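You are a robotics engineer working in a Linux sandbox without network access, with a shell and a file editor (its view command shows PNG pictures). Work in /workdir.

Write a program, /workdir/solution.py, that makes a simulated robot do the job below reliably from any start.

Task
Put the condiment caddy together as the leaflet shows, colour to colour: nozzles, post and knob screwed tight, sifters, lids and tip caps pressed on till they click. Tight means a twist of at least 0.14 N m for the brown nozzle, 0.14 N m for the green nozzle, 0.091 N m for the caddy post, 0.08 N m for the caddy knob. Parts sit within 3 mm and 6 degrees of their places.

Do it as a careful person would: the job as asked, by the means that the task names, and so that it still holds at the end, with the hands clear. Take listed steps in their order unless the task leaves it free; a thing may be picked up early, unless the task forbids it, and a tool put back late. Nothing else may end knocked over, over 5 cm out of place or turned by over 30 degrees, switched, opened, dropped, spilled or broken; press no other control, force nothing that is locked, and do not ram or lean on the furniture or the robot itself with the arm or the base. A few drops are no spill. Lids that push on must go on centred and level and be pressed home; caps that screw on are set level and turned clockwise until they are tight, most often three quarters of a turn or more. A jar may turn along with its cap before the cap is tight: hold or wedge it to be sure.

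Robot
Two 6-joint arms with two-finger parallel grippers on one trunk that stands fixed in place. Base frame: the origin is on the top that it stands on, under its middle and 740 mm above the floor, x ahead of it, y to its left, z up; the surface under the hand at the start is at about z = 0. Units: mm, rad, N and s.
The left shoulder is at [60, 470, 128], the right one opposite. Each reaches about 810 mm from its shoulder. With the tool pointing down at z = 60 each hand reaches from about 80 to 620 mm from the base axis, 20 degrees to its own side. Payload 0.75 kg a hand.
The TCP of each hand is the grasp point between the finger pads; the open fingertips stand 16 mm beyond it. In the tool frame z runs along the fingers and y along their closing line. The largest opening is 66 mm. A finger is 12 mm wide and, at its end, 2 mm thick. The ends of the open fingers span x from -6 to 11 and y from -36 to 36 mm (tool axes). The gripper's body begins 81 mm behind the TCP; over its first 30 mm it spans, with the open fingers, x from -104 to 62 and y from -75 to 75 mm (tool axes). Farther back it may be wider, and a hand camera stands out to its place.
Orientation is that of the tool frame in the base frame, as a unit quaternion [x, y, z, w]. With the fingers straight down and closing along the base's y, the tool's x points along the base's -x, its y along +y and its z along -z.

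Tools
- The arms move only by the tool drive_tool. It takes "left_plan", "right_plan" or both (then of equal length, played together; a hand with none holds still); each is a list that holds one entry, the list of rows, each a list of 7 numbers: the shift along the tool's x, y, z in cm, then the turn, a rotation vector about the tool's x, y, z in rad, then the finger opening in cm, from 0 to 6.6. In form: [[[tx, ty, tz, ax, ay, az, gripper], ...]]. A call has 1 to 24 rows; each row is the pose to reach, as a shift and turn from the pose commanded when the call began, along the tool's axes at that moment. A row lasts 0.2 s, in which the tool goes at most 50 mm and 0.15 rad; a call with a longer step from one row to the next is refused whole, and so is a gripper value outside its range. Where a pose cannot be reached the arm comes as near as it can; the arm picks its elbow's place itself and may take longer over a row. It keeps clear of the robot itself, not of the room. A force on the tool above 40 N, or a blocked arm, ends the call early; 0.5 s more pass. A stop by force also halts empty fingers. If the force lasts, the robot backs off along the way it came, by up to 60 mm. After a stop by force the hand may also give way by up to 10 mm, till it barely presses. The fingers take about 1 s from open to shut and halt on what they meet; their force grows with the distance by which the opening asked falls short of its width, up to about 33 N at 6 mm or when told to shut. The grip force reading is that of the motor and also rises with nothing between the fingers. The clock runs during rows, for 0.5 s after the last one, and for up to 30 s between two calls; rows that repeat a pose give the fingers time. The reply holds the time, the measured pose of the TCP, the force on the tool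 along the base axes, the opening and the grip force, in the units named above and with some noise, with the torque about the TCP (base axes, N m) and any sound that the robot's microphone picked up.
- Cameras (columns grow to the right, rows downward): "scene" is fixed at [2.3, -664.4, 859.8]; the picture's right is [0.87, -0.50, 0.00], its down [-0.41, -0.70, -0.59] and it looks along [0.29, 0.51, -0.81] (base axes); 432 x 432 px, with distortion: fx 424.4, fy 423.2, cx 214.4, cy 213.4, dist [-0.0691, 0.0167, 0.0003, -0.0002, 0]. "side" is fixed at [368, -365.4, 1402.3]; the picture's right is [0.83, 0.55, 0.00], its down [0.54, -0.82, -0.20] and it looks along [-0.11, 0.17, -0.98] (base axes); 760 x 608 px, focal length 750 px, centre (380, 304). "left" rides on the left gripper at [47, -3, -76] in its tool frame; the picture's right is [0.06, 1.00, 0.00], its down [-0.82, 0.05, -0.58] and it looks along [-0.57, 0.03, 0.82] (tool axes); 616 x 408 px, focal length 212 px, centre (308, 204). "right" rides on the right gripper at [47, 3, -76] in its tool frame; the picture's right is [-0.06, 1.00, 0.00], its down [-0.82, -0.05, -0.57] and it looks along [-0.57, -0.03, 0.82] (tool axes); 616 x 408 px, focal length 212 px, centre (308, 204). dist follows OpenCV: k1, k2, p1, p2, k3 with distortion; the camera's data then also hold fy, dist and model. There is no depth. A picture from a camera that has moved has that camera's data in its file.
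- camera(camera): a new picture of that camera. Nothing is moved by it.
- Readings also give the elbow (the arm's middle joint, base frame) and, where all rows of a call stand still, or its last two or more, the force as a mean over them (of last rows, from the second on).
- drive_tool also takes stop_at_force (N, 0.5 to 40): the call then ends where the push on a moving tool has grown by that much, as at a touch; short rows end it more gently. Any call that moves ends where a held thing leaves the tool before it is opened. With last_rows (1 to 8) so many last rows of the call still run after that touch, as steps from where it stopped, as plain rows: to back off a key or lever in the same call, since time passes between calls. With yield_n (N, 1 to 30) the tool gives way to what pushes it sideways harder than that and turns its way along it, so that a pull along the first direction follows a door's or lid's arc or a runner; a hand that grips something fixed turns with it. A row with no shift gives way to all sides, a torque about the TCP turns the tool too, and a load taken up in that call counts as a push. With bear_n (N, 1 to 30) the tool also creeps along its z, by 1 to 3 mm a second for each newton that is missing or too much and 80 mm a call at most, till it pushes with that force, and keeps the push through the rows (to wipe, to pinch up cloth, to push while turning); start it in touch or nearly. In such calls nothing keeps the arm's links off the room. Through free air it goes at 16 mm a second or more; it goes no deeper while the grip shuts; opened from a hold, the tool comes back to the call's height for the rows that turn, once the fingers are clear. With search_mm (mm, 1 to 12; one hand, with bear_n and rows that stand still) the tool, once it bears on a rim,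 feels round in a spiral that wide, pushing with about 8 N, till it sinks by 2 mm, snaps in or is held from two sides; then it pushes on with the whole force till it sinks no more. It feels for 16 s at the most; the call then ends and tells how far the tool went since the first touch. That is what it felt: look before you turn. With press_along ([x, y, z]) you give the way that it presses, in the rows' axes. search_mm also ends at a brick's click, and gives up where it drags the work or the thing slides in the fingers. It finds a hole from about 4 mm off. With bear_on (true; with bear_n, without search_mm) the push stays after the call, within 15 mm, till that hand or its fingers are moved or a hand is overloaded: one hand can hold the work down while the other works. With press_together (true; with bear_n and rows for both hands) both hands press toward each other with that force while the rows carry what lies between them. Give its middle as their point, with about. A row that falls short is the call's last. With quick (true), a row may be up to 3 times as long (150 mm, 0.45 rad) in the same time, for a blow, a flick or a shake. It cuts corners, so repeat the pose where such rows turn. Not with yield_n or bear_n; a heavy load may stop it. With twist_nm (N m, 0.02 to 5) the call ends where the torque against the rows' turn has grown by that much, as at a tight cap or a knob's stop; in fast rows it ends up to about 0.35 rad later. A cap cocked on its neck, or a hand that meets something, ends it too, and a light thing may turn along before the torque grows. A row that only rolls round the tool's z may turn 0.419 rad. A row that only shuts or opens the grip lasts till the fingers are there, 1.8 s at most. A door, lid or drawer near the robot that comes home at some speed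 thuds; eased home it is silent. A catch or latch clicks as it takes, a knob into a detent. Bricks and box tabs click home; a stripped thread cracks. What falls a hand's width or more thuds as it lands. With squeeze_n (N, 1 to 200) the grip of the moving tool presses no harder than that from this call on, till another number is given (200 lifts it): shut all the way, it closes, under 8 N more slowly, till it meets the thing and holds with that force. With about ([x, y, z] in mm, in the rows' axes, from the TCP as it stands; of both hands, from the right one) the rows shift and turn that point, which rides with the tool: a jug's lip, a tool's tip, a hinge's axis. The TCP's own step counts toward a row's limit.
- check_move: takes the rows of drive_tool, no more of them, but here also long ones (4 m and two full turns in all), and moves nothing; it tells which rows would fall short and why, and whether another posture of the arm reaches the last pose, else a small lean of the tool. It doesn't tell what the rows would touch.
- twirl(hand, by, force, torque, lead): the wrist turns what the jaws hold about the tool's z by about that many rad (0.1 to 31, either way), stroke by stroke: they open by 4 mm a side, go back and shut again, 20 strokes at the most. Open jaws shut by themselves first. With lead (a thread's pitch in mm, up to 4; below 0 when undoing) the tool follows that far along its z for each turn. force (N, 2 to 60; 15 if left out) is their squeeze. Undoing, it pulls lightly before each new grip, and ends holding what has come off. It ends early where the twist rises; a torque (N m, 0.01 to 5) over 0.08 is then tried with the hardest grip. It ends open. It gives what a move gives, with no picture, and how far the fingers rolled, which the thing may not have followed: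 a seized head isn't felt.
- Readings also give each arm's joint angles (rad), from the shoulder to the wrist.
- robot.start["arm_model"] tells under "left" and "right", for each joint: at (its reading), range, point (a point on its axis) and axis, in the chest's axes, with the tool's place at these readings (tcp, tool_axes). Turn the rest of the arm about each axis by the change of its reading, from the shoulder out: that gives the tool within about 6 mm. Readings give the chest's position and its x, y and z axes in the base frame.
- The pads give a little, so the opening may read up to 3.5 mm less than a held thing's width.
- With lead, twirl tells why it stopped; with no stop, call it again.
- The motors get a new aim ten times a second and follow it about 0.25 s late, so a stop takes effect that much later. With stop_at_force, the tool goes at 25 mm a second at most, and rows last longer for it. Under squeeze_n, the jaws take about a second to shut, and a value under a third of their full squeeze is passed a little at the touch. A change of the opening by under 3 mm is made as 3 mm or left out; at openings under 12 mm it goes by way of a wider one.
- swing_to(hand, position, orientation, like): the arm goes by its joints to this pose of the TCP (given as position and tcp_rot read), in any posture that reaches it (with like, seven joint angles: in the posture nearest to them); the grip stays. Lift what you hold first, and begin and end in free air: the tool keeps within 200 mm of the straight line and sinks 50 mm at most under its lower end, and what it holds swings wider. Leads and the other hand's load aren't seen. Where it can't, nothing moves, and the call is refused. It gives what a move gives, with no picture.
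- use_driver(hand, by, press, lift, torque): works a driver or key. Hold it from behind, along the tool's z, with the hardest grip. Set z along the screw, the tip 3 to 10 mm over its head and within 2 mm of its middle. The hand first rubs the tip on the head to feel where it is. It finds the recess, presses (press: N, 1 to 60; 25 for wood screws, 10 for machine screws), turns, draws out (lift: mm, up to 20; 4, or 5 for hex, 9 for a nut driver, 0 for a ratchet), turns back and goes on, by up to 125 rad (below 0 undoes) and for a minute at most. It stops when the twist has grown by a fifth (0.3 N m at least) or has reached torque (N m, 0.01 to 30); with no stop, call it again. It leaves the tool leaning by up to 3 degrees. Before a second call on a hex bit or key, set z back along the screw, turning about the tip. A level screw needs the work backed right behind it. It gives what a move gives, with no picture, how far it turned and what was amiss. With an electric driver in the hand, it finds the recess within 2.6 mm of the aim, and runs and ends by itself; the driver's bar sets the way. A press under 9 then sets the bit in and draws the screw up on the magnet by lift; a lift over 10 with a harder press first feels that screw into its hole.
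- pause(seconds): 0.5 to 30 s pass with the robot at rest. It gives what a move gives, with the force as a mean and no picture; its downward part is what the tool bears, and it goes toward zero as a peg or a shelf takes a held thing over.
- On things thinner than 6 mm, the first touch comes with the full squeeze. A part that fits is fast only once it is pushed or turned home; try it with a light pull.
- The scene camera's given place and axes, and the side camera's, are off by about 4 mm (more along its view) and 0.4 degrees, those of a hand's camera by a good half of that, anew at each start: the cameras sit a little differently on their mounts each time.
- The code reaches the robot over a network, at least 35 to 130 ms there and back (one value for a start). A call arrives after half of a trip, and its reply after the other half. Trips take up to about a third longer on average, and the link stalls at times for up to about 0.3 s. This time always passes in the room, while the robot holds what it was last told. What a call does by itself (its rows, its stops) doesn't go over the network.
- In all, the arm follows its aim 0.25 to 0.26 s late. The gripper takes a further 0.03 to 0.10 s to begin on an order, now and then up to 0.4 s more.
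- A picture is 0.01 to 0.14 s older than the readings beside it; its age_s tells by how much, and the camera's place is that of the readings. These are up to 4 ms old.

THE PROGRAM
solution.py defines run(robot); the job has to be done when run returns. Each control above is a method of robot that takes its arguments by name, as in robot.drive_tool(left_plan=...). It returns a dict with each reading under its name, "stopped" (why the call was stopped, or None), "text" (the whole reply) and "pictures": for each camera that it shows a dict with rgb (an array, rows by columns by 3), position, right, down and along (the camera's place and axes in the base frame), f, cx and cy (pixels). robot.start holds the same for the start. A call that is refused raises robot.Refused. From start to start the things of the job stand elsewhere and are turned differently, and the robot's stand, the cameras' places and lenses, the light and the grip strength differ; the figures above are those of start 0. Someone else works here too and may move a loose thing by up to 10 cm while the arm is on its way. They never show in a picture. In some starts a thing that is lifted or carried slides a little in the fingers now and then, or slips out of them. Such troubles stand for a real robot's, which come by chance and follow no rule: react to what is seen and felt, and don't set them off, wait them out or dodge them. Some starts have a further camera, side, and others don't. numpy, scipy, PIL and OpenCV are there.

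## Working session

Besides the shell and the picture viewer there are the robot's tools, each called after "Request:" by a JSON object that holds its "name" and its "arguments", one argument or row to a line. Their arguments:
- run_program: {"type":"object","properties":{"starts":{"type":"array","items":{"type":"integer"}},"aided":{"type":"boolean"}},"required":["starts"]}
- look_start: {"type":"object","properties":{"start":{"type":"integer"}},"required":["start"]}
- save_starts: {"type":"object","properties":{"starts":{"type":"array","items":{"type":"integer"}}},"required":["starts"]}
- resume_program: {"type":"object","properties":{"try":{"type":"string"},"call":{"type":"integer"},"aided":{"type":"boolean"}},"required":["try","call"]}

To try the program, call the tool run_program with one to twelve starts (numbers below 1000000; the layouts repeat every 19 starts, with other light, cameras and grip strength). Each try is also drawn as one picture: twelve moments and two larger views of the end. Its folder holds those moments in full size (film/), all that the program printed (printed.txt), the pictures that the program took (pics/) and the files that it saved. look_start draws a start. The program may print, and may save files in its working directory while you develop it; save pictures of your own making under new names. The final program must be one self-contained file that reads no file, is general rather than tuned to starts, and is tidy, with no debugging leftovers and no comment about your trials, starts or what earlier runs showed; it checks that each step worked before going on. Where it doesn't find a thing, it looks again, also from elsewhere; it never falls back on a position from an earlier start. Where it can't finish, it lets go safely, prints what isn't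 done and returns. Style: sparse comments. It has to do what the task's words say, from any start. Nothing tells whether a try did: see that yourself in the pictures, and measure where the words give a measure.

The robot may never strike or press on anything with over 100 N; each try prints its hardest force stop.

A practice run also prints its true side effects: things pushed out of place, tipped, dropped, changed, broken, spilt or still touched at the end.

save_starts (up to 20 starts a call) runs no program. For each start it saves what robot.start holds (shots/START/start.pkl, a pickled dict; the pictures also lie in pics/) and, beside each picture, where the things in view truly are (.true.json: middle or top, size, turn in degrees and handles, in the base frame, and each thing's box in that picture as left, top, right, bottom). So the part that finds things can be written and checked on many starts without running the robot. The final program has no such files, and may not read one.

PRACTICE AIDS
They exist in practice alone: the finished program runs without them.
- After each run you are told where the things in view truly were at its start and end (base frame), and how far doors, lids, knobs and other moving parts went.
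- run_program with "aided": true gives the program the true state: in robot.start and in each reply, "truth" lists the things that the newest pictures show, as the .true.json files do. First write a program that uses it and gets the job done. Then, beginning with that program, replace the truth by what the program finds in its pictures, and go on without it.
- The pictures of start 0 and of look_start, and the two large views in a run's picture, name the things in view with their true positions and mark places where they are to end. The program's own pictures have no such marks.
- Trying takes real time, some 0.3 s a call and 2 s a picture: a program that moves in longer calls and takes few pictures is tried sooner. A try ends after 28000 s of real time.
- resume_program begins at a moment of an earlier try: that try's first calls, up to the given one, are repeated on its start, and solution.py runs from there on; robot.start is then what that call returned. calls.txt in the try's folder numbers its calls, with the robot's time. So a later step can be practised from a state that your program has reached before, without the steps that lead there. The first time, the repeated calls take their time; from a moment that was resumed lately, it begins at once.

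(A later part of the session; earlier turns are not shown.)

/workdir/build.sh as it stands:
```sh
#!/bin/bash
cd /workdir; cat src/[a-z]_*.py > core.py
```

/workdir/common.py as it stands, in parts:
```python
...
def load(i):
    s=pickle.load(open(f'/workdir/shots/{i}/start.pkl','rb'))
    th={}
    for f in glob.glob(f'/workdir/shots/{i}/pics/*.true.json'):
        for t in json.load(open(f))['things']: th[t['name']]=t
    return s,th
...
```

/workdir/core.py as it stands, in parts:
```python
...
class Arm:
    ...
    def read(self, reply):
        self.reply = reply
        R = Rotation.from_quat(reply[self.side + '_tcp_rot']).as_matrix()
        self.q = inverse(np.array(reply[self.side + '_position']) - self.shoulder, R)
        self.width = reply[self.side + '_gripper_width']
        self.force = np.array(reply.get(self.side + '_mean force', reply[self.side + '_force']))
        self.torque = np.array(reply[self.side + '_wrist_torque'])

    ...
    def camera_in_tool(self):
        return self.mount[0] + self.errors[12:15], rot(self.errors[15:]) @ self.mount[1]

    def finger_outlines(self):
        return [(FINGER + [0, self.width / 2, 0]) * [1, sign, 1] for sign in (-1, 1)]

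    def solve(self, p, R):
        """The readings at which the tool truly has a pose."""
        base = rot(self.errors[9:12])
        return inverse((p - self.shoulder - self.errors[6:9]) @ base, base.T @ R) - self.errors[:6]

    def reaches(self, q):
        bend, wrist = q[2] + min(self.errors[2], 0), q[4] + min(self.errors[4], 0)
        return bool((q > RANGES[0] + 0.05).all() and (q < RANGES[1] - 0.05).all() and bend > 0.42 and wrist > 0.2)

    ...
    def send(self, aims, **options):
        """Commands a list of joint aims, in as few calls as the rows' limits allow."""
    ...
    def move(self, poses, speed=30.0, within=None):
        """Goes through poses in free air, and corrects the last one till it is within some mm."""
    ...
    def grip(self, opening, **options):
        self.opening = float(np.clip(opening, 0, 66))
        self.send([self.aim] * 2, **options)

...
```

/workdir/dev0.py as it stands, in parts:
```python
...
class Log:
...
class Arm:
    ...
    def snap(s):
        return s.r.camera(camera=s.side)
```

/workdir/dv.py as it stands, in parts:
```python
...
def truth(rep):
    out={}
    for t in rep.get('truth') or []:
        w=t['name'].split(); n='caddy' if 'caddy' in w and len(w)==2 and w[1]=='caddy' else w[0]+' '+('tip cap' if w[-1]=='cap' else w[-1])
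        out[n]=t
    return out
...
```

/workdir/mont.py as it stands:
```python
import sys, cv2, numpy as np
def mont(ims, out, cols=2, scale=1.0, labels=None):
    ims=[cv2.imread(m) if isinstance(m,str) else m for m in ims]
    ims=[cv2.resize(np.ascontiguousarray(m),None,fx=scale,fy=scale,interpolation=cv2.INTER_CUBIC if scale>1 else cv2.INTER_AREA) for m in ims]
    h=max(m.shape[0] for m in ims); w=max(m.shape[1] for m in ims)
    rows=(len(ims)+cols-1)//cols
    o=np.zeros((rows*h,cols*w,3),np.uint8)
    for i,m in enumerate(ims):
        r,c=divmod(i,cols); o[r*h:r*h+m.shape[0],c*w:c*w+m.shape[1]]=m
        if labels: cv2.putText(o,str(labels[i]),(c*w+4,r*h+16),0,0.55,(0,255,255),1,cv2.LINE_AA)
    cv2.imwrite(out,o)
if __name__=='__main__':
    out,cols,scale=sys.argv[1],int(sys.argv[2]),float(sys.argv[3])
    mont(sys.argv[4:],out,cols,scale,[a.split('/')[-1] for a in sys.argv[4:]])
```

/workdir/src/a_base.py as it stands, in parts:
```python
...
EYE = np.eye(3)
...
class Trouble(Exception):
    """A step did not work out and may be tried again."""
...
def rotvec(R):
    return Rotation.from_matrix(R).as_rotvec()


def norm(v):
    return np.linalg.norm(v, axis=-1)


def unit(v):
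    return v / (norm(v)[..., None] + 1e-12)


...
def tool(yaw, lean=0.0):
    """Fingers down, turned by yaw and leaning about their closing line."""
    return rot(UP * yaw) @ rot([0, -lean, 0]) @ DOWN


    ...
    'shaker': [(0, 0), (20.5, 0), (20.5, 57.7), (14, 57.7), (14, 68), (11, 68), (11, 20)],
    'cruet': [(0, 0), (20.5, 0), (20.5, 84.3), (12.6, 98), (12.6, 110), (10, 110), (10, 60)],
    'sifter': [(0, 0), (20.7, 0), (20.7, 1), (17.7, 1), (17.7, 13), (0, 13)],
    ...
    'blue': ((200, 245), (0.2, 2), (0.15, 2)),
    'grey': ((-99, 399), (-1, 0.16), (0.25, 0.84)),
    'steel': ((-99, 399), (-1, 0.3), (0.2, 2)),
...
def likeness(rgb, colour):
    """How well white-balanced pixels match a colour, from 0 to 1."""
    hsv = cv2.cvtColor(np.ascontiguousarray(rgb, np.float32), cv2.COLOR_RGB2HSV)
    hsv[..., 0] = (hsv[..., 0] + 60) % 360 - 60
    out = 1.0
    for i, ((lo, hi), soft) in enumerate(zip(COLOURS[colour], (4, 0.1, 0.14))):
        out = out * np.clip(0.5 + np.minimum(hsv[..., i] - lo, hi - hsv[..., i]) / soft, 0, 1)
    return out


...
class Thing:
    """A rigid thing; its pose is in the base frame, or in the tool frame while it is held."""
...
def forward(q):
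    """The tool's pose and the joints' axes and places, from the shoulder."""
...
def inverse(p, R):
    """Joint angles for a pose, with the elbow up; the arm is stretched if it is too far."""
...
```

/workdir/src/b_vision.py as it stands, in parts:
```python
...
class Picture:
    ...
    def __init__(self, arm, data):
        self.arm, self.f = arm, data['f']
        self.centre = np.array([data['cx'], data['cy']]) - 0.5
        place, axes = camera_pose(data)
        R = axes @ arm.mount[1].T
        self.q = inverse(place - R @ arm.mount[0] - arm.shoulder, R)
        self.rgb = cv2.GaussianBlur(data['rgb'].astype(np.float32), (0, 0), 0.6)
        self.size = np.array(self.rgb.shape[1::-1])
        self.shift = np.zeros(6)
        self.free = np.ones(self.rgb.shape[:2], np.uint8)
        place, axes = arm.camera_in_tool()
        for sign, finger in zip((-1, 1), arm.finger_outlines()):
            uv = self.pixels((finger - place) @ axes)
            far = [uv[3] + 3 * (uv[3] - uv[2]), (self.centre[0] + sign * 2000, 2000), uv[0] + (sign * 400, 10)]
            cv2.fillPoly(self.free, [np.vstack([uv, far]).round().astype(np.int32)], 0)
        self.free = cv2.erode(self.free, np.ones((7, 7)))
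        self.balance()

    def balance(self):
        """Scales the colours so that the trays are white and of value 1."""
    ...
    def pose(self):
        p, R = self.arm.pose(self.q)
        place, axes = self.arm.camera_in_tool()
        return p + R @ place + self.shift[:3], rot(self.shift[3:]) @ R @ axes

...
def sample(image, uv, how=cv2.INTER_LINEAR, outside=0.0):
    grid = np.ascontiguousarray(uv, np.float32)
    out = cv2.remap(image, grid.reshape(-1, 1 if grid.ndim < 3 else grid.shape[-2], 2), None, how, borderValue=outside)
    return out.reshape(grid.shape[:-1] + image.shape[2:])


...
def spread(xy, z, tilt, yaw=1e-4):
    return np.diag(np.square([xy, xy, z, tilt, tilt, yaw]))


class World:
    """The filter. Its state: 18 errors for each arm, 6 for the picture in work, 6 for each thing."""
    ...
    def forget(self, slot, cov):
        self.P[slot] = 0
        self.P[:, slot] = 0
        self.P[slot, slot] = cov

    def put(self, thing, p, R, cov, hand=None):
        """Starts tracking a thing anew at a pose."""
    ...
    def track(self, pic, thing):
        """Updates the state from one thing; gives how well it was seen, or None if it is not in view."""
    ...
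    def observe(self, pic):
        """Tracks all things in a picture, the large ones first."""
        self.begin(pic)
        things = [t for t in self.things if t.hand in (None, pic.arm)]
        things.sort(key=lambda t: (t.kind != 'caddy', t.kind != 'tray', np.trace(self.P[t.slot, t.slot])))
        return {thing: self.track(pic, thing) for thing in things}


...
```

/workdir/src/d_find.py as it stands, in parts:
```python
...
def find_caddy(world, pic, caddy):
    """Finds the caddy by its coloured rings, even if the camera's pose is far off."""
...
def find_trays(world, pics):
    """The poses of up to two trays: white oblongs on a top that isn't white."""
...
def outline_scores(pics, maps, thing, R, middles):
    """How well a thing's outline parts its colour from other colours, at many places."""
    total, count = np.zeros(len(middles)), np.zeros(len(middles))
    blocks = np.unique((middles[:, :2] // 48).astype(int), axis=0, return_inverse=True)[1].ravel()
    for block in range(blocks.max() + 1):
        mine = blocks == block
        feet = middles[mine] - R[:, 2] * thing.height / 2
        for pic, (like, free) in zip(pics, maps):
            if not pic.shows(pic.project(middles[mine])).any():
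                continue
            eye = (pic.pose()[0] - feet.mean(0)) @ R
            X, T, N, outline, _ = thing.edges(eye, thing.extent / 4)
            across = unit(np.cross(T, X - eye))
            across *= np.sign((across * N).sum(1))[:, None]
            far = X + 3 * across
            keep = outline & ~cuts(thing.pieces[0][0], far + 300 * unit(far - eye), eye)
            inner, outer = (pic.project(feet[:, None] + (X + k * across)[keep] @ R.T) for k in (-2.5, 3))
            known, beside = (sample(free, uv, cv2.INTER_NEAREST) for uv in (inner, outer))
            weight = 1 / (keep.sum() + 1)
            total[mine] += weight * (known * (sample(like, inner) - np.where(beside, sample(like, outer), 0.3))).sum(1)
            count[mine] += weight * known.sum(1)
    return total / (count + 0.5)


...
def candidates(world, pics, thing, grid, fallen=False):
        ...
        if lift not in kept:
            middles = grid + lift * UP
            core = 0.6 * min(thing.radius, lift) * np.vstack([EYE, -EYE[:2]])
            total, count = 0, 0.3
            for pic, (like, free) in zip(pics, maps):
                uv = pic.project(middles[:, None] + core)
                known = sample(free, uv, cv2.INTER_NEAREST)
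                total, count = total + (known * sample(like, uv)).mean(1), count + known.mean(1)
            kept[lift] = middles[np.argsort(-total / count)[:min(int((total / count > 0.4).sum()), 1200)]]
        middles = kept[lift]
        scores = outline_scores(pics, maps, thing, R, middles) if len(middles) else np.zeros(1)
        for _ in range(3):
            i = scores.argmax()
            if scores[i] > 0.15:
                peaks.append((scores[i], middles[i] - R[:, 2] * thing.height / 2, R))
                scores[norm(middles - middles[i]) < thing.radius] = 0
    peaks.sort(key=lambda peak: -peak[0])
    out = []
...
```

View /workdir/v/a.png

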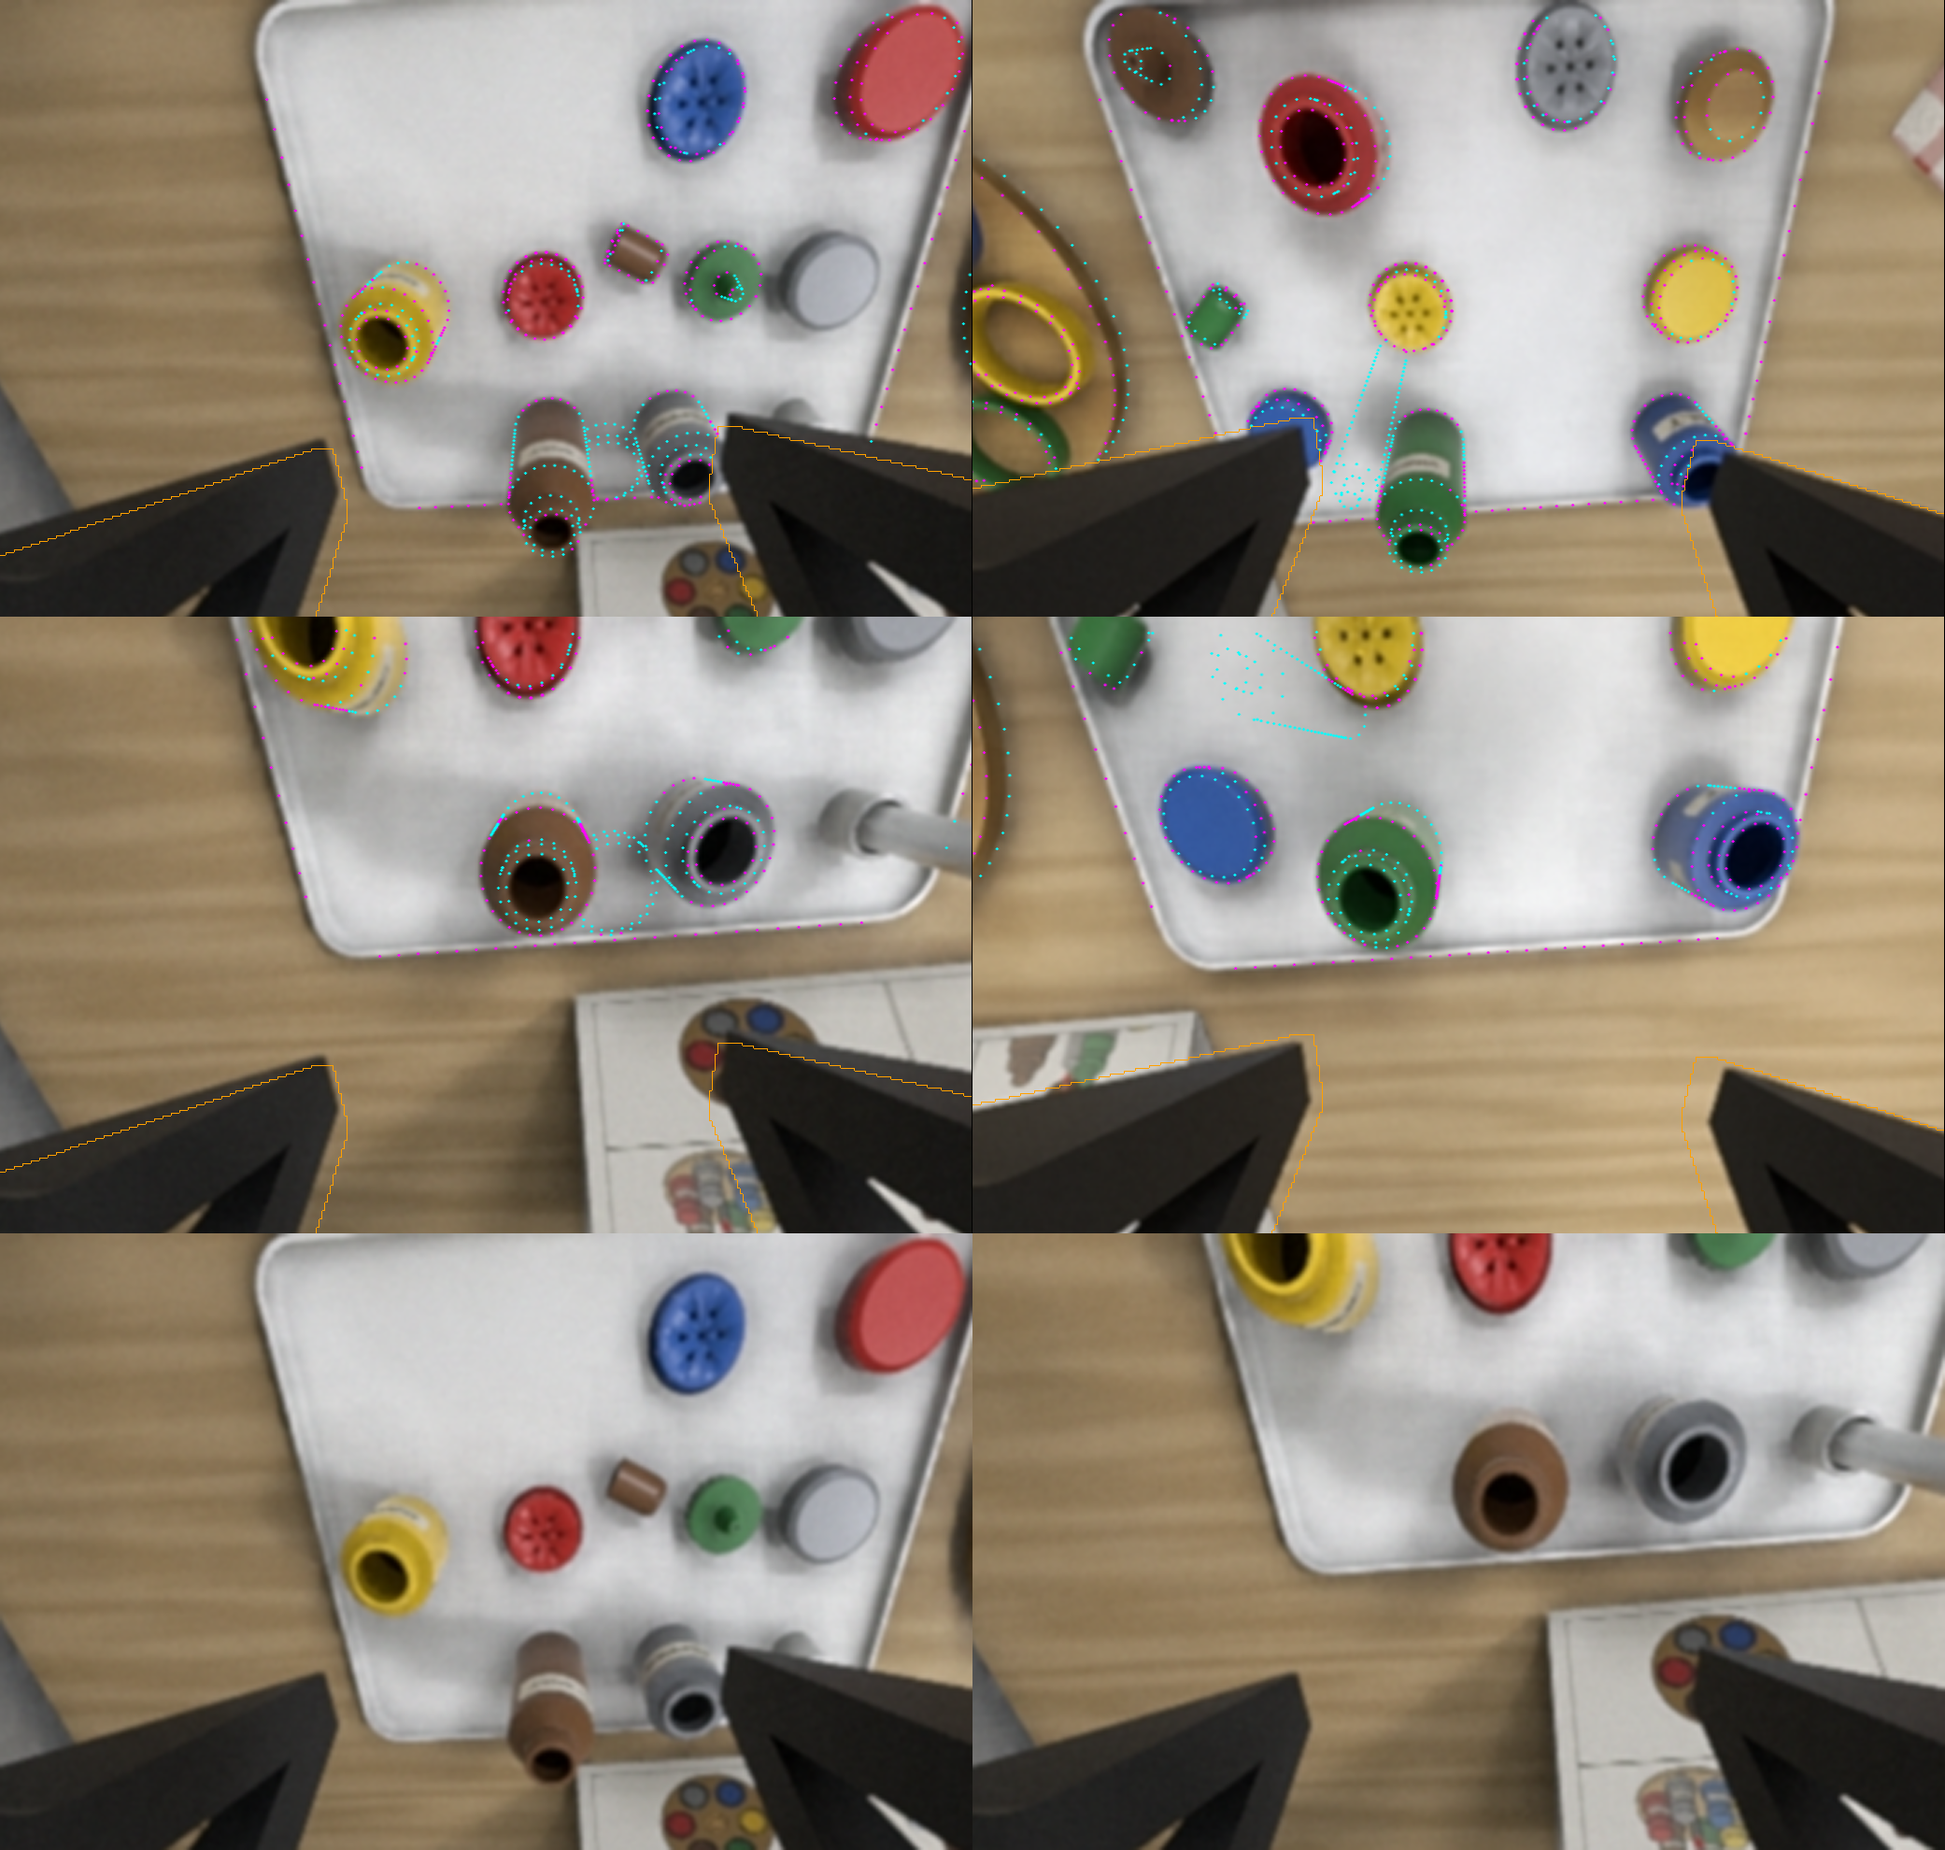

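```bash
cd /workdir && python3 - <<'E'
s=open('/workdir/src/a_base.py').read()
s=s.replace("(20.5, 84.3), (12.6, 98), (12.6, 110), (10, 110), (10, 60)]","(20.5, 84.3), (10.5, 100), (10.5, 110), (8, 110), (8, 60)]")
s=s.replace('''    out = 1.0
    for i, ((lo''','''    if colour == 'grey':
        hsv[..., 2] -= 4 * np.clip(rgb[..., 2] - rgb[..., 0] - 0.01, 0, 0.05) * (hsv[..., 2] > 0.6)
    out = 1.0
    for i, ((lo''')
s=s.replace("'grey': ((-99, 399), (-1, 0.16), (0.25, 0.84))","'grey': ((-99, 399), (-1, 0.17), (0.25, 0.82))")
open('/workdir/src/a_base.py','w').write(s)
s=open('/workdir/src/b_vision.py').read()
s=s.replace('''        self.free = np.ones(self.rgb.shape[:2], np.uint8)
        place, axes = arm.camera_in_tool()
        for sign, finger in zip((-1, 1), arm.finger_outlines()):
''','''        self.fingers = arm.finger_outlines()
        self.mask()
        self.balance()

    def mask(self):
        """Marks where the fingers leave the view free."""
        self.free = np.ones(self.rgb.shape[:2], np.uint8)
        place, axes = self.arm.camera_in_tool()
        for sign, finger in zip((-1, 1), self.fingers):
''').replace('''np.ones((7, 7)))
        self.balance()
''','''np.ones((7, 7)))
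''')
open('/workdir/src/b_vision.py','w').write(s)
s=open('/workdir/src/d_find.py').read()
s=s.replace('''            total[mine] += weight * (known * (sample(like, inner) - np.where(beside, sample(like, outer), 0.3))).sum(1)
''','''            contrast = np.minimum(norm(sample(pic.plain, inner) - sample(pic.plain, outer)) / 0.25, 1)
            inside = sample(like, inner)
            step = inside * contrast if thing.colour in ('steel', 'wood') else inside - sample(like, outer)
            total[mine] += weight * (known * np.where(beside, (step + inside * contrast) / 2, 0.4 * inside)).sum(1)
''')
s=s.replace('''            kept[lift] = middles[np.argsort(-total / count)[:min(int((total / count > 0.4).sum()), 1200)]]
''','''            kept[lift] = middles[total / count > (0.2 if thing.colour == 'steel' else 0.4)]
''')
open('/workdir/src/d_find.py','w').write(s)
E
cat > src/f_job.py <<'E'


# ---------------------------------------------------------------- the job

SHAKERS = ('yellow', 'red', 'grey', 'blue')
CRUETS = ('green', 'brown')


class Job:
    def __init__(self, robot):
        self.robot = robot
        self.arms = [Arm(robot, 'left'), Arm(robot, 'right')]
        self.world = World(self.arms)
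        self.caddy = Thing('caddy', 'wood')
        # The tall ones come first: they are found first, and hide others.
        kinds = [('cruet', CRUETS), ('shaker', SHAKERS), ('nozzle', CRUETS), ('knob', ['wood']), ('sifter', SHAKERS),
                 ('lid', SHAKERS), ('tip cap', CRUETS), ('post', ['steel'])]
        self.parts = {(kind, colour): Thing(kind, colour) for kind, colours in kinds for colour in colours}

    def within_reach(self, arm, p, R):
        """A pose's place, drawn toward the shoulder till the arm reaches it."""
        p = np.array(p, float)
        for _ in range(60):
            if arm.reaches(arm.solve(p, R)):
                break
            out = (p - arm.shoulder) * [1, 1, 0]
            p -= 5 * unit(out) * np.sign(norm(out) - 300)
        return p

    def glance(self, arm, p, yaw):
        arm.move([(self.within_reach(arm, p, tool(yaw)), tool(yaw))], 40)
        return arm.snap()

    def fit_fingers(self, pic):
        fingers = Thing('fingers', None, np.zeros(3))
        fingers.hand = pic.arm
        self.world.track(pic, fingers)
        pic.mask()

    def survey(self):
        """Finds the caddy and the trays, and learns the arms' errors from them."""
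        world, first = self.world, []
        for arm in self.arms:
            for x, y, yaw in ((285, 165, 0), (330, 150, 0), (220, 180, 0), (300, 260, -0.5), (290, 140, 0.4)):
                pic = self.glance(arm, (x, arm.sign * y, 290), arm.sign * yaw)
                self.fit_fingers(pic)
                if find_caddy(world, pic, self.caddy):
                    first.append(pic)
                    break
            else:
                raise Trouble('the caddy was not found')
        for p, R in find_trays(world, first):
            world.put(Thing('tray', 'white'), p, R, spread(8, 0.05, 3e-4, 0.04))
        pics = list(first)
        for pic in first:
            world.observe(pic)
        for arm in self.arms:
            trays = [t.p for t in world.things if t.kind == 'tray' and arm.sign * (t.p - self.caddy.p)[1] > 0]
            middle = trays[0] if trays else self.caddy.p + [0, arm.sign * 275, 0]
            for dx, dy, yaw in ((45, -45, 0), (20, 55, 0.9), (-20, 20, -0.9), (-75, 15, 0)):
                pics.append(self.glance(arm, middle + [dx, arm.sign * dy, 255], arm.sign * yaw))
                world.observe(pics[-1])
        # Once more, now that the filter is linearised near the truth.
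        for arm in self.arms:
            world.forget(arm.slot, world.ARM)
        for thing in world.things:
            world.forget(thing.slot, spread(20, 0.05, 3e-4, 0.03))
        for pic in first:
            self.fit_fingers(pic)
        for pic in pics:
            world.observe(pic)
        return pics
E
./build.sh; cat > solution.py <<'E'
import sys; sys.path.insert(0,'/workdir')
from dv import *
from dev0 import Log
import pickle
def run(robot):
    robot=Log(robot); J=Job(robot); pics=J.survey(); W=J.world; L,R=J.arms
    out=[]
    def mv(a,p,M,w=None):
        a.move([(np.array(p,float),M)],within=w); q=a.pose(); print(a.side,(q[0]-p).round(1),(rotvec(q[1]@M.T)*57.3).round(2),a.reply['t'],(a.play*1000).round().T.tolist() if w else '')
    mv(R,[290,-100,200],tool(0),.5)
    mv(L,[290,260,260],tool(-1.57,0))
    mv(L,[290,150,280],tool(-1.57,1.3))
    for yaw,g in ((0,66),(0,0),(1.57,0),(1.57,30),(1.57,66),(3.14,66),(1.57,66),(0,66),(-1.57,66)):
        R.grip(g); mv(R,[290,-100,200],tool(yaw)); p=L.snap(); out.append((p.rgb,p.pose(),R.pose(),g,yaw))
    pickle.dump(out,open('hand.pkl','wb'))
    mv(L,[290,260,260],tool(-1.57,0))
    R.grip(0)
    for P in ([170,-130,0],[150,30,0],[160,-260,0]):
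        P=np.array(P,float)
        mv(R,P+[0,0,150],tool(0)); mv(R,P+[0,0,30],tool(0),.5); mv(R,P+[0,0,18],tool(0),.5)
        base=R.aim.copy(); p0,R0=forward(base)[:2]
        for d in ([0,0,-3],[0,0,-8],[0,0,-13],[0,0,-18],[5,0,-18],[-5,0,-18],[0,0,-18],[0,5,-18],[0,-5,-18],[0,0,-18],[0,0,-8],[0,0,0]):
            R.send([inverse(p0+d,R0)]*4); out.append((R.q,R.aim,R.force,R.torque,R.play.copy(),R.errors.copy()))
            print(d,R.pose()[0].round(1),R.force,R.torque,((R.aim-R.q-R.play[:,0])*1000).round())
        mv(R,P+[0,0,150],tool(0))
    pickle.dump(out,open('hand.pkl','wb'))
E
cat > t11.py <<'E'
exec(open('t10.py').read().split("    print(run,Q)")[0])
def tri(obs):
    A=np.zeros((3,3));b=np.zeros(3)
    for i,u in obs:
        e,R=pics[i].pose(); d=unit(R@np.r_[(np.array(u)-pics[i].centre)/pics[i].f,1]); M=EYE-np.outer(d,d); A+=M;b+=M@e
    return np.linalg.solve(A,b)
print(tri([(0,(287,203)),(6,(340,204)),(8,(352,159))]),tri([(0,(267,360)),(6,(331,382)),(8,(336,382))]),tri([(1,(922-616,226)),(7,(866-616,1040-816))]),tri([(1,(918-616,392)),(7,(842-616,1222-816))]))
E
python3 t11.py runs/005_start17
```

```text
[ 498.24 -235.65   11.38] [ 637.42 -245.03  265.21] [532.73 181.85   5.59] [675.4  171.84 262.27]
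```

Request:
{"name": "run_program", "arguments": {
  "starts": [0]
}}

```text
start 0: the program ran to its end; ended at 165 s after 127 calls; force stops 3, the hardest at 49 N; side effects: none; picture: runs/007_start0/film.png
truly, at the start (base frame, mm): condiment caddy middle [364.0, -138.0, 16.0], turned -100.0 degrees; blue salt shaker middle [424.0, 240.0, 38.0], turned -102.0 degrees; grey pepper shaker middle [424.0, -380.0, 38.0], turned -78.0 degrees; brown soy sauce cruet middle [424.0, -450.0, 59.0], turned -114.0 degrees; red chilli shaker middle [415.0, 171.0, 38.0], turned -122.0 degrees; yellow garlic shaker middle [350.0, -520.0, 38.0], turned -78.0 degrees; green vinegar cruet middle [380.0, 89.0, 59.0], turned 111.0 degrees; blue sifter middle [284.0, -396.0, 11.0], turned 34.0 degrees; blue shaker lid middle [265.0, 101.0, 14.0], turned -26.0 degrees; grey sifter middle [276.0, 170.0, 11.0], turned 90.0 degrees; grey shaker lid middle [346.0, -293.0, 14.0], turned 167.0 degrees; brown nozzle middle [276.0, 30.0, 22.0], turned 90.0 degrees; brown tip cap middle [276.0, -450.0, 17.0], turned 90.0 degrees; red sifter middle [350.0, -450.0, 11.0], turned 90.0 degrees; red shaker lid middle [267.0, -317.0, 14.0], turned 165.0 degrees; yellow sifter middle [360.0, 17.0, 11.0], turned 141.0 degrees
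truly, at the end (base frame, mm): condiment caddy middle [364.0, -138.0, 16.0], turned -100.0 degrees; blue salt shaker middle [424.0, 240.0, 38.0], turned -102.0 degrees; grey pepper shaker middle [424.0, -380.0, 38.0], turned -78.0 degrees; brown soy sauce cruet middle [424.0, -450.0, 59.0], turned -114.0 degrees; red chilli shaker middle [415.0, 171.0, 38.0], turned -122.0 degrees; yellow garlic shaker middle [350.0, -520.0, 38.0], turned -78.0 degrees; green vinegar cruet middle [380.0, 89.0, 59.0], turned 111.0 degrees; blue sifter middle [284.0, -396.0, 11.0], turned 34.0 degrees; blue shaker lid middle [265.0, 101.0, 14.0], turned -26.0 degrees; grey sifter middle [276.0, 170.0, 11.0], turned 90.0 degrees; grey shaker lid middle [346.0, -293.0, 14.0], turned 167.0 degrees; brown nozzle middle [276.0, 30.0, 22.0], turned 90.0 degrees; brown tip cap middle [276.0, -450.0, 17.0], turned 90.0 degrees; red sifter middle [350.0, -450.0, 11.0], turned 90.0 degrees; red shaker lid middle [267.0, -317.0, 14.0], turned 165.0 degrees; yellow sifter middle [360.0, 17.0, 11.0], turned 141.0 degrees
-2.28 12.76] [-0.25  0.07 -0.04] [ -2.  15.  20.  -1. -23.   2.]
[5, 0, -18] [151.1  32.1  16. ] [-1.91 -3.12 11.85] [-0.18  0.01 -0.04] [-11.  18.  13.  -1. -20.  -4.]
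[-5, 0, -18] [151.1  32.2  16. ] [-0.02 -1.82 12.45] [-0.17  0.09  0.04] [  7.  14.  22.   0. -22.  13.]
[0, 0, -18] [151.1  32.1  16. ] [-0.62 -3.11 11.13] [-0.19  0.03 -0.02] [ -2.  17.  16.   1. -19.   3.]
[0, 5, -18] [151.2  32.2  16.1] [ -2.24 -12.17  12.43] [-0.08 -0.05 -0.02] [ -0.  27.  -3.  -0. -18.   5.]
[0, -5, -18] [151.   31.9  16. ] [-0.19  3.12 10.43] [-0.06  0.06  0.01] [-4. 15. 20.  1.  0.  1.]
[0, 0, -18] [151.1  32.   16.1] [-1.66 -5.43  9.57] [-0.01  0.05 -0.02] [-2. 22.  6. -1. -6.  4.]
[0, 0, -8] [150.6  28.6  15.9] [-0.89 -4.01  0.56] [0.07 0.01 0.01] [-1.  7. -2. -2. -1.  5.]
[0, 0, 0] [150.2  26.7  17.4] [-0.43 -2.75 -1.02] [ 0.03  0.   -0.03] [-2. -3. -7.  0.  2.  4.]
right [-1.   0.3 -3.5] [-0.25  0.1   0.15] 135.8 
right [-0.  -0.2  3.8] [ 1.07 -0.48  0.4 ] 138.6 
right [ 0.5 -0.1 -0.3] [-0.13 -0.28 -0.5 ] 143.4 [[-2.0, 3.0, -1.0, 8.0, 2.0, 2.0], [4.0, 10.0, 9.0, 1.0, 2.0, 5.0]]
right [ 0.7 -0.3  0.9] [ 0.22 -0.13 -0.13] 147.3 [[-1.0, 5.0, -1.0, 10.0, 3.0, -4.0], [5.0, 10.0, 9.0, 2.0, 2.0, 7.0]]
[0, 0, -3] [ 161.7 -258.1   19.4] [ 0.11 -0.45 -0.28] [-0.02  0.07 -0.01] [ 7.  3. -3. -1. -4.  6.]
[0, 0, -8] [ 162.9 -255.1   16.8] [ 0.37 -0.51  1.  ] [-0.02  0.   -0.02] [ 7.  7.  3. -2. -4.  4.]
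[0, 0, -13] [ 163.4 -254.5   16.3] [-2.38 -7.29 24.51] [-0.26  0.35  0.11] [  7.  21.   9.  -0. -21.   3.]
[0, 0, -18] [ 163.3 -252.1   16.8] [ -5.31 -13.51  38.52] [ 0.04  0.01 -0.01] [-0. -0. -0.  0. -0.  0.]
[5, 0, -18] [ 163.5 -252.2   16.5] [-8.39 -7.9  34.99] [-0.03  0.04  0.  ] [-0. -0. -0.  0. -0.  0.]
[-5, 0, -18] [ 162.8 -253.1   16.4] [ 1.21 -7.29 28.83] [-0.22  0.36  0.12] [ 18.  38.  15.   6. -29.   9.]
[0, 0, -18] [ 162.9 -253.2   16.4] [ -4.15 -10.73  31.59] [-0.12  0.27  0.  ] [  1.  44.   7.   3. -27.  -5.]
[0, 5, -18] [ 163.1 -251.    16.6] [ -7.08 -15.39  38.94] [ 0.03 -0.01 -0.02] [-0. -0. -0.  0. -0.  0.]
[0, -5, -18] [ 162.9 -250.9   16.3] [-3.09 -2.28 32.74] [-0.27  0.38  0.07] [ -9.  29.  25.  -2. -21.  -9.]
[0, 0, -18] [ 163.  -250.8   16.3] [-4.82 -7.41 34.46] [-0.13  0.31  0.07] [  1.  41.  10.  -3. -19.   1.]
[0, 0, -8] [ 162.6 -253.7   16.5] [1.67 2.66 4.27] [ 0.12 -0.02 -0.01] [1. 8. 0. 1. 8. 3.]
[0, 0, 0] [ 159.6 -260.1   18.7] [ 0.32  0.   -2.16] [0.04 0.03 0.02] [  2.  -7. -10.  -0.   2.   7.]
right [-1.1 -2.1 -1.3] [-0.08  0.19 -0.28] 165.4
```

```bash
cd /workdir && head -52 runs/007_start0/printed.txt | cut -c1-190; cat > t12.py <<'E'
from dv import *
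import pickle
out=pickle.load(open('runs/007_start0/hand.pkl','rb'))
ims=[]
for rgb,(e,A),(p,R),g,yaw in out[:9]:
    d=unit((p-e)*[1,1,0]); ax=0 if abs(R[:,0]@d)<.7 else 1
    u,z=np.meshgrid(np.arange(-130,130,.5),np.arange(-230,30,.5))
    X=p+u[...,None]*R[:,ax]+z[...,None]*R[:,2]; l=(X-e)@A; uv=212.3*l[...,:2]/l[...,2:]+[307.5,203.5]
    im=(255*(np.clip(sample(rgb,uv,cv2.INTER_CUBIC),0,255)/255)**.55).astype(np.uint8)[...,::-1].copy()
    for k in range(-120,121,20): cv2.line(im,(2*(k+130),0),(2*(k+130),8 if k%100 else 520),(0,255,255),1); cv2.putText(im,str(k),(2*(k+130)-12,22),0,.33,(0,255,255),1)
    for k in range(-220,21,20): cv2.line(im,(0,2*(k+230)),(8 if k%100 else 520,2*(k+230)),(0,255,255),1); cv2.putText(im,str(k),(10,2*(k+230)+4),0,.33,(0,255,255),1)
    cv2.putText(im,f'{"xy"[ax]} g{g} yaw{yaw} cam {((e-p)@R).round()}',(60,510),0,.5,(0,0,255),1)
    ims.append(im)
mont(ims,'v/a.png',3)
E
python3 t12.py
```

```text
right [ 0.5 -0.5 -0.3] [-0.2  -0.04  0.49] 32.1 [[-2.0, -3.0, -0.0, 3.0, -2.0, -3.0], [5.0, 9.0, 9.0, 3.0, 2.0, 8.0]]
left [-0.9  0.4  1.9] [-0.66 -0.02  0.06] 35.4 
left [-1.7 -0.   0.2] [ 0.16  0.11 -0.66] 39.9 
right [ 0.5 -0.3  0.6] [0.25 0.08 0.15] 41.6 
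right [ 0.3 -0.3 -0.4] [-0.09 -0.16 -0.2 ] 44.3 
right [-0.   0.1 -0.1] [0.06 0.24 0.27] 48.7 
right [ 0.2  0.4 -1. ] [ 0.15 -0.17 -0.22] 51.0 
right [-0.   0.2  0.3] [-0.02 -0.17  0.27] 53.2 
right [ 0.3 -1.1 -1.1] [-0.32  0.07 -0.11] 57.6 
right [-1.2  1.4  1.8] [ 0.14 -0.01  0.1 ] 62.1 
right [ 0.9 -1.9 -0.7] [-0.09  0.07 -0.19] 66.5 
right [-1.1  1.6 -0.1] [ 0.06 -0.09  0.18] 70.9 
left [-0.8 -1.3 -0.9] [-0.33 -0.02 -0.27] 75.4 
right [ 1.  -0.4  1. ] [-0.05 -0.3   0.17] 80.9 
right [ 0.1 -0.2 -0.2] [-0.03  0.03  0.37] 85.8 [[-3.0, -1.0, -1.0, 8.0, -1.0, -4.0], [5.0, 10.0, 8.0, 2.0, 1.0, 7.0]]
right [ 0.1 -0.2  0.4] [ 0.09 -0.08  0.16] 89.6 [[-3.0, -0.0, -1.0, 10.0, -2.0, -2.0], [5.0, 10.0, 8.0, 2.0, 1.0, 7.0]]
[0, 0, -3] [ 170.1 -129.6   17.5] [ 0.79  2.24 -0.31] [-0.06  0.   -0.04] [ 5. -0.  4.  2.  3. -3.]
[0, 0, -8] [ 170.6 -128.2   16.7] [0.22 0.91 1.26] [-0.06 -0.04 -0.02] [ 5. 11.  6.  3.  2. -6.]
[0, 0, -13] [ 170.6 -128.3   16.3] [-0.36 -2.94 14.78] [-0.22  0.18 -0.03] [ 4. 23.  8.  5. -9. -8.]
[0, 0, -18] [ 170.7 -128.3   16.2] [-2.12 -9.09 26.12] [-0.31  0.3   0.03] [  4.  34.  12.   5. -25.  -7.]
[5, 0, -18] [ 170.8 -128.4   16.2] [ -4.59 -10.43  25.67] [-0.26  0.19 -0.01] [ -6.  38.   5.  -1. -21. -11.]
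[-5, 0, -18] [ 170.6 -128.3   16.3] [-0.17 -7.71 24.32] [-0.3   0.28  0.14] [ 18.  32.  15.   3. -23.  13.]
[0, 0, -18] [ 170.6 -128.4   16.3] [ -2.92 -11.83  27.3 ] [-0.17  0.24  0.08] [  5.  36.   9.   3. -20.  -1.]
[0, 5, -18] [ 170.7 -128.3   16.2] [ -4.18 -17.09  28.97] [-0.13  0.26  0.11] [  8.  45.  -6.   6. -20.  -1.]
[0, -5, -18] [ 170.5 -128.6   16.3] [-1.46 -4.79 23.78] [-0.22  0.3   0.07] [  0.  31.  17.   4. -10.  -7.]
[0, 0, -18] [ 170.6 -128.5   16.3] [-2.84 -9.86 23.38] [-0.1   0.24  0.07] [  6.  39.   4.   1. -12.   2.]
[0, 0, -8] [ 170.3 -129.2   16.3] [ 0.   -0.4   3.12] [ 0.06 -0.01 -0.01] [ 5. 14. -2.  1.  9. -0.]
[0, 0, 0] [ 168.8 -134.    16.4] [-0.17 -0.55 -1.5 ] [ 0.05 -0.02  0.  ] [ 5. -4. -8.  1.  6. -1.]
right [-0.9 -0.3 -1.4] [-0.06  0.04 -0.17] 107.9 
right [-0.6  0.4 -1.6] [-0.02  0.11  0.15] 109.9 
right [ 0.1 -0.2 -1.9] [-0.02  0.03  0.  ] 114.5 [[-1.0, -6.0, -2.0, 10.0, 0.0, -8.0], [4.0, 10.0, 9.0, 2.0, 2.0, 7.0]]
right [-0.1  0.2 -0.3] [-0.13  0.15 -0.1 ] 117.6 [[-1.0, -6.0, -1.0, 10.0, -1.0, -8.0], [4.0, 11.0, 9.0, 2.0, 2.0, 7.0]]
[0, 0, -3] [150.9  30.7  17.3] [ 0.5   3.49 -0.06] [-0.05  0.02 -0.02] [-3. -9. 13.  1. -6.  1.]
[0, 0, -8] [151.   31.4  16.2] [0.09 2.32 0.85] [-0.04 -0.02 -0.01] [-2. -0. 12. -0. -6.  2.]
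[0, 0, -13] [151.1  32.2  16.1] [-0.66  0.32  8.36] [-0.19  0.01 -0.05] [ -2.   6.  17.  -1. -14.   2.]
[0, 0, -18] [151.1  32.2  16. ] [-0.92 -2.28 12.76] [-0.25  0.07 -0.04] [ -2.  15.  20.  -1. -23.   2.]
[5, 0, -18] [151.1  32.1  16. ] [-1.91 -3.12 11.85] [-0.18  0.01 -0.04] [-11.  18.  13.  -1. -20.  -4.]
[-5, 0, -18] [151.1  32.2  16. ] [-0.02 -1.82 12.45] [-0.17  0.09  0.04] [  7.  14.  22.   0. -22.  13.]
[0, 0, -18] [151.1  32.1  16. ] [-0.62 -3.11 11.13] [-0.19  0.03 -0.02] [ -2.  17.  16.   1. -19.   3.]
[0, 5, -18] [151.2  32.2  16.1] [ -2.24 -12.17  12.43] [-0.08 -0.05 -0.02] [ -0.  27.  -3.  -0. -18.   5.]
[0, -5, -18] [151.   31.9  16. ] [-0.19  3.12 10.43] [-0.06  0.06  0.01] [-4. 15. 20.  1.  0.  1.]
[0, 0, -18] [151.1  32.   16.1] [-1.66 -5.43  9.57] [-0.01  0.05 -0.02] [-2. 22.  6. -1. -6.  4.]
[0, 0, -8] [150.6  28.6  15.9] [-0.89 -4.01  0.56] [0.07 0.01 0.01] [-1.  7. -2. -2. -1.  5.]
[0, 0, 0] [150.2  26.7  17.4] [-0.43 -2.75 -1.02] [ 0.03  0.   -0.03] [-2. -3. -7.  0.  2.  4.]
right [-1.   0.3 -3.5] [-0.25  0.1   0.15] 135.8 
right [-0.  -0.2  3.8] [ 1.07 -0.48  0.4 ] 138.6 
right [ 0.5 -0.1 -0.3] [-0.13 -0.28 -0.5 ] 143.4 [[-2.0, 3.0, -1.0, 8.0, 2.0, 2.0], [4.0, 10.0, 9.0, 1.0, 2.0, 5.0]]
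right [ 0.7 -0.3  0.9] [ 0.22 -0.13 -0.13] 147.3 [[-1.0, 5.0, -1.0, 10.0, 3.0, -4.0], [5.0, 10.0, 9.0, 2.0, 2.0, 7.0]]
[0, 0, -3] [ 161.7 -258.1   19.4] [ 0.11 -0.45 -0.28] [-0.02  0.07 -0.01] [ 7.  3. -3. -1. -4.  6.]
[0, 0, -8] [ 162.9 -255.1   16.8] [ 0.37 -0.51  1.  ] [-0.02  0.   -0.02] [ 7.  7.  3. -2. -4.  4.]
[0, 0, -13] [ 163.4 -254.5   16.3] [-2.38 -7.29 24.51] [-0.26  0.35  0.11] [  7.  21.   9.  -0. -21.   3.]
[0, 0, -18] [ 163.3 -252.1   16.8] [ -5.31 -13.51  38.52] [ 0.04  0.01 -0.01] [-0. -0. -0.  0. -0.  0.]
```

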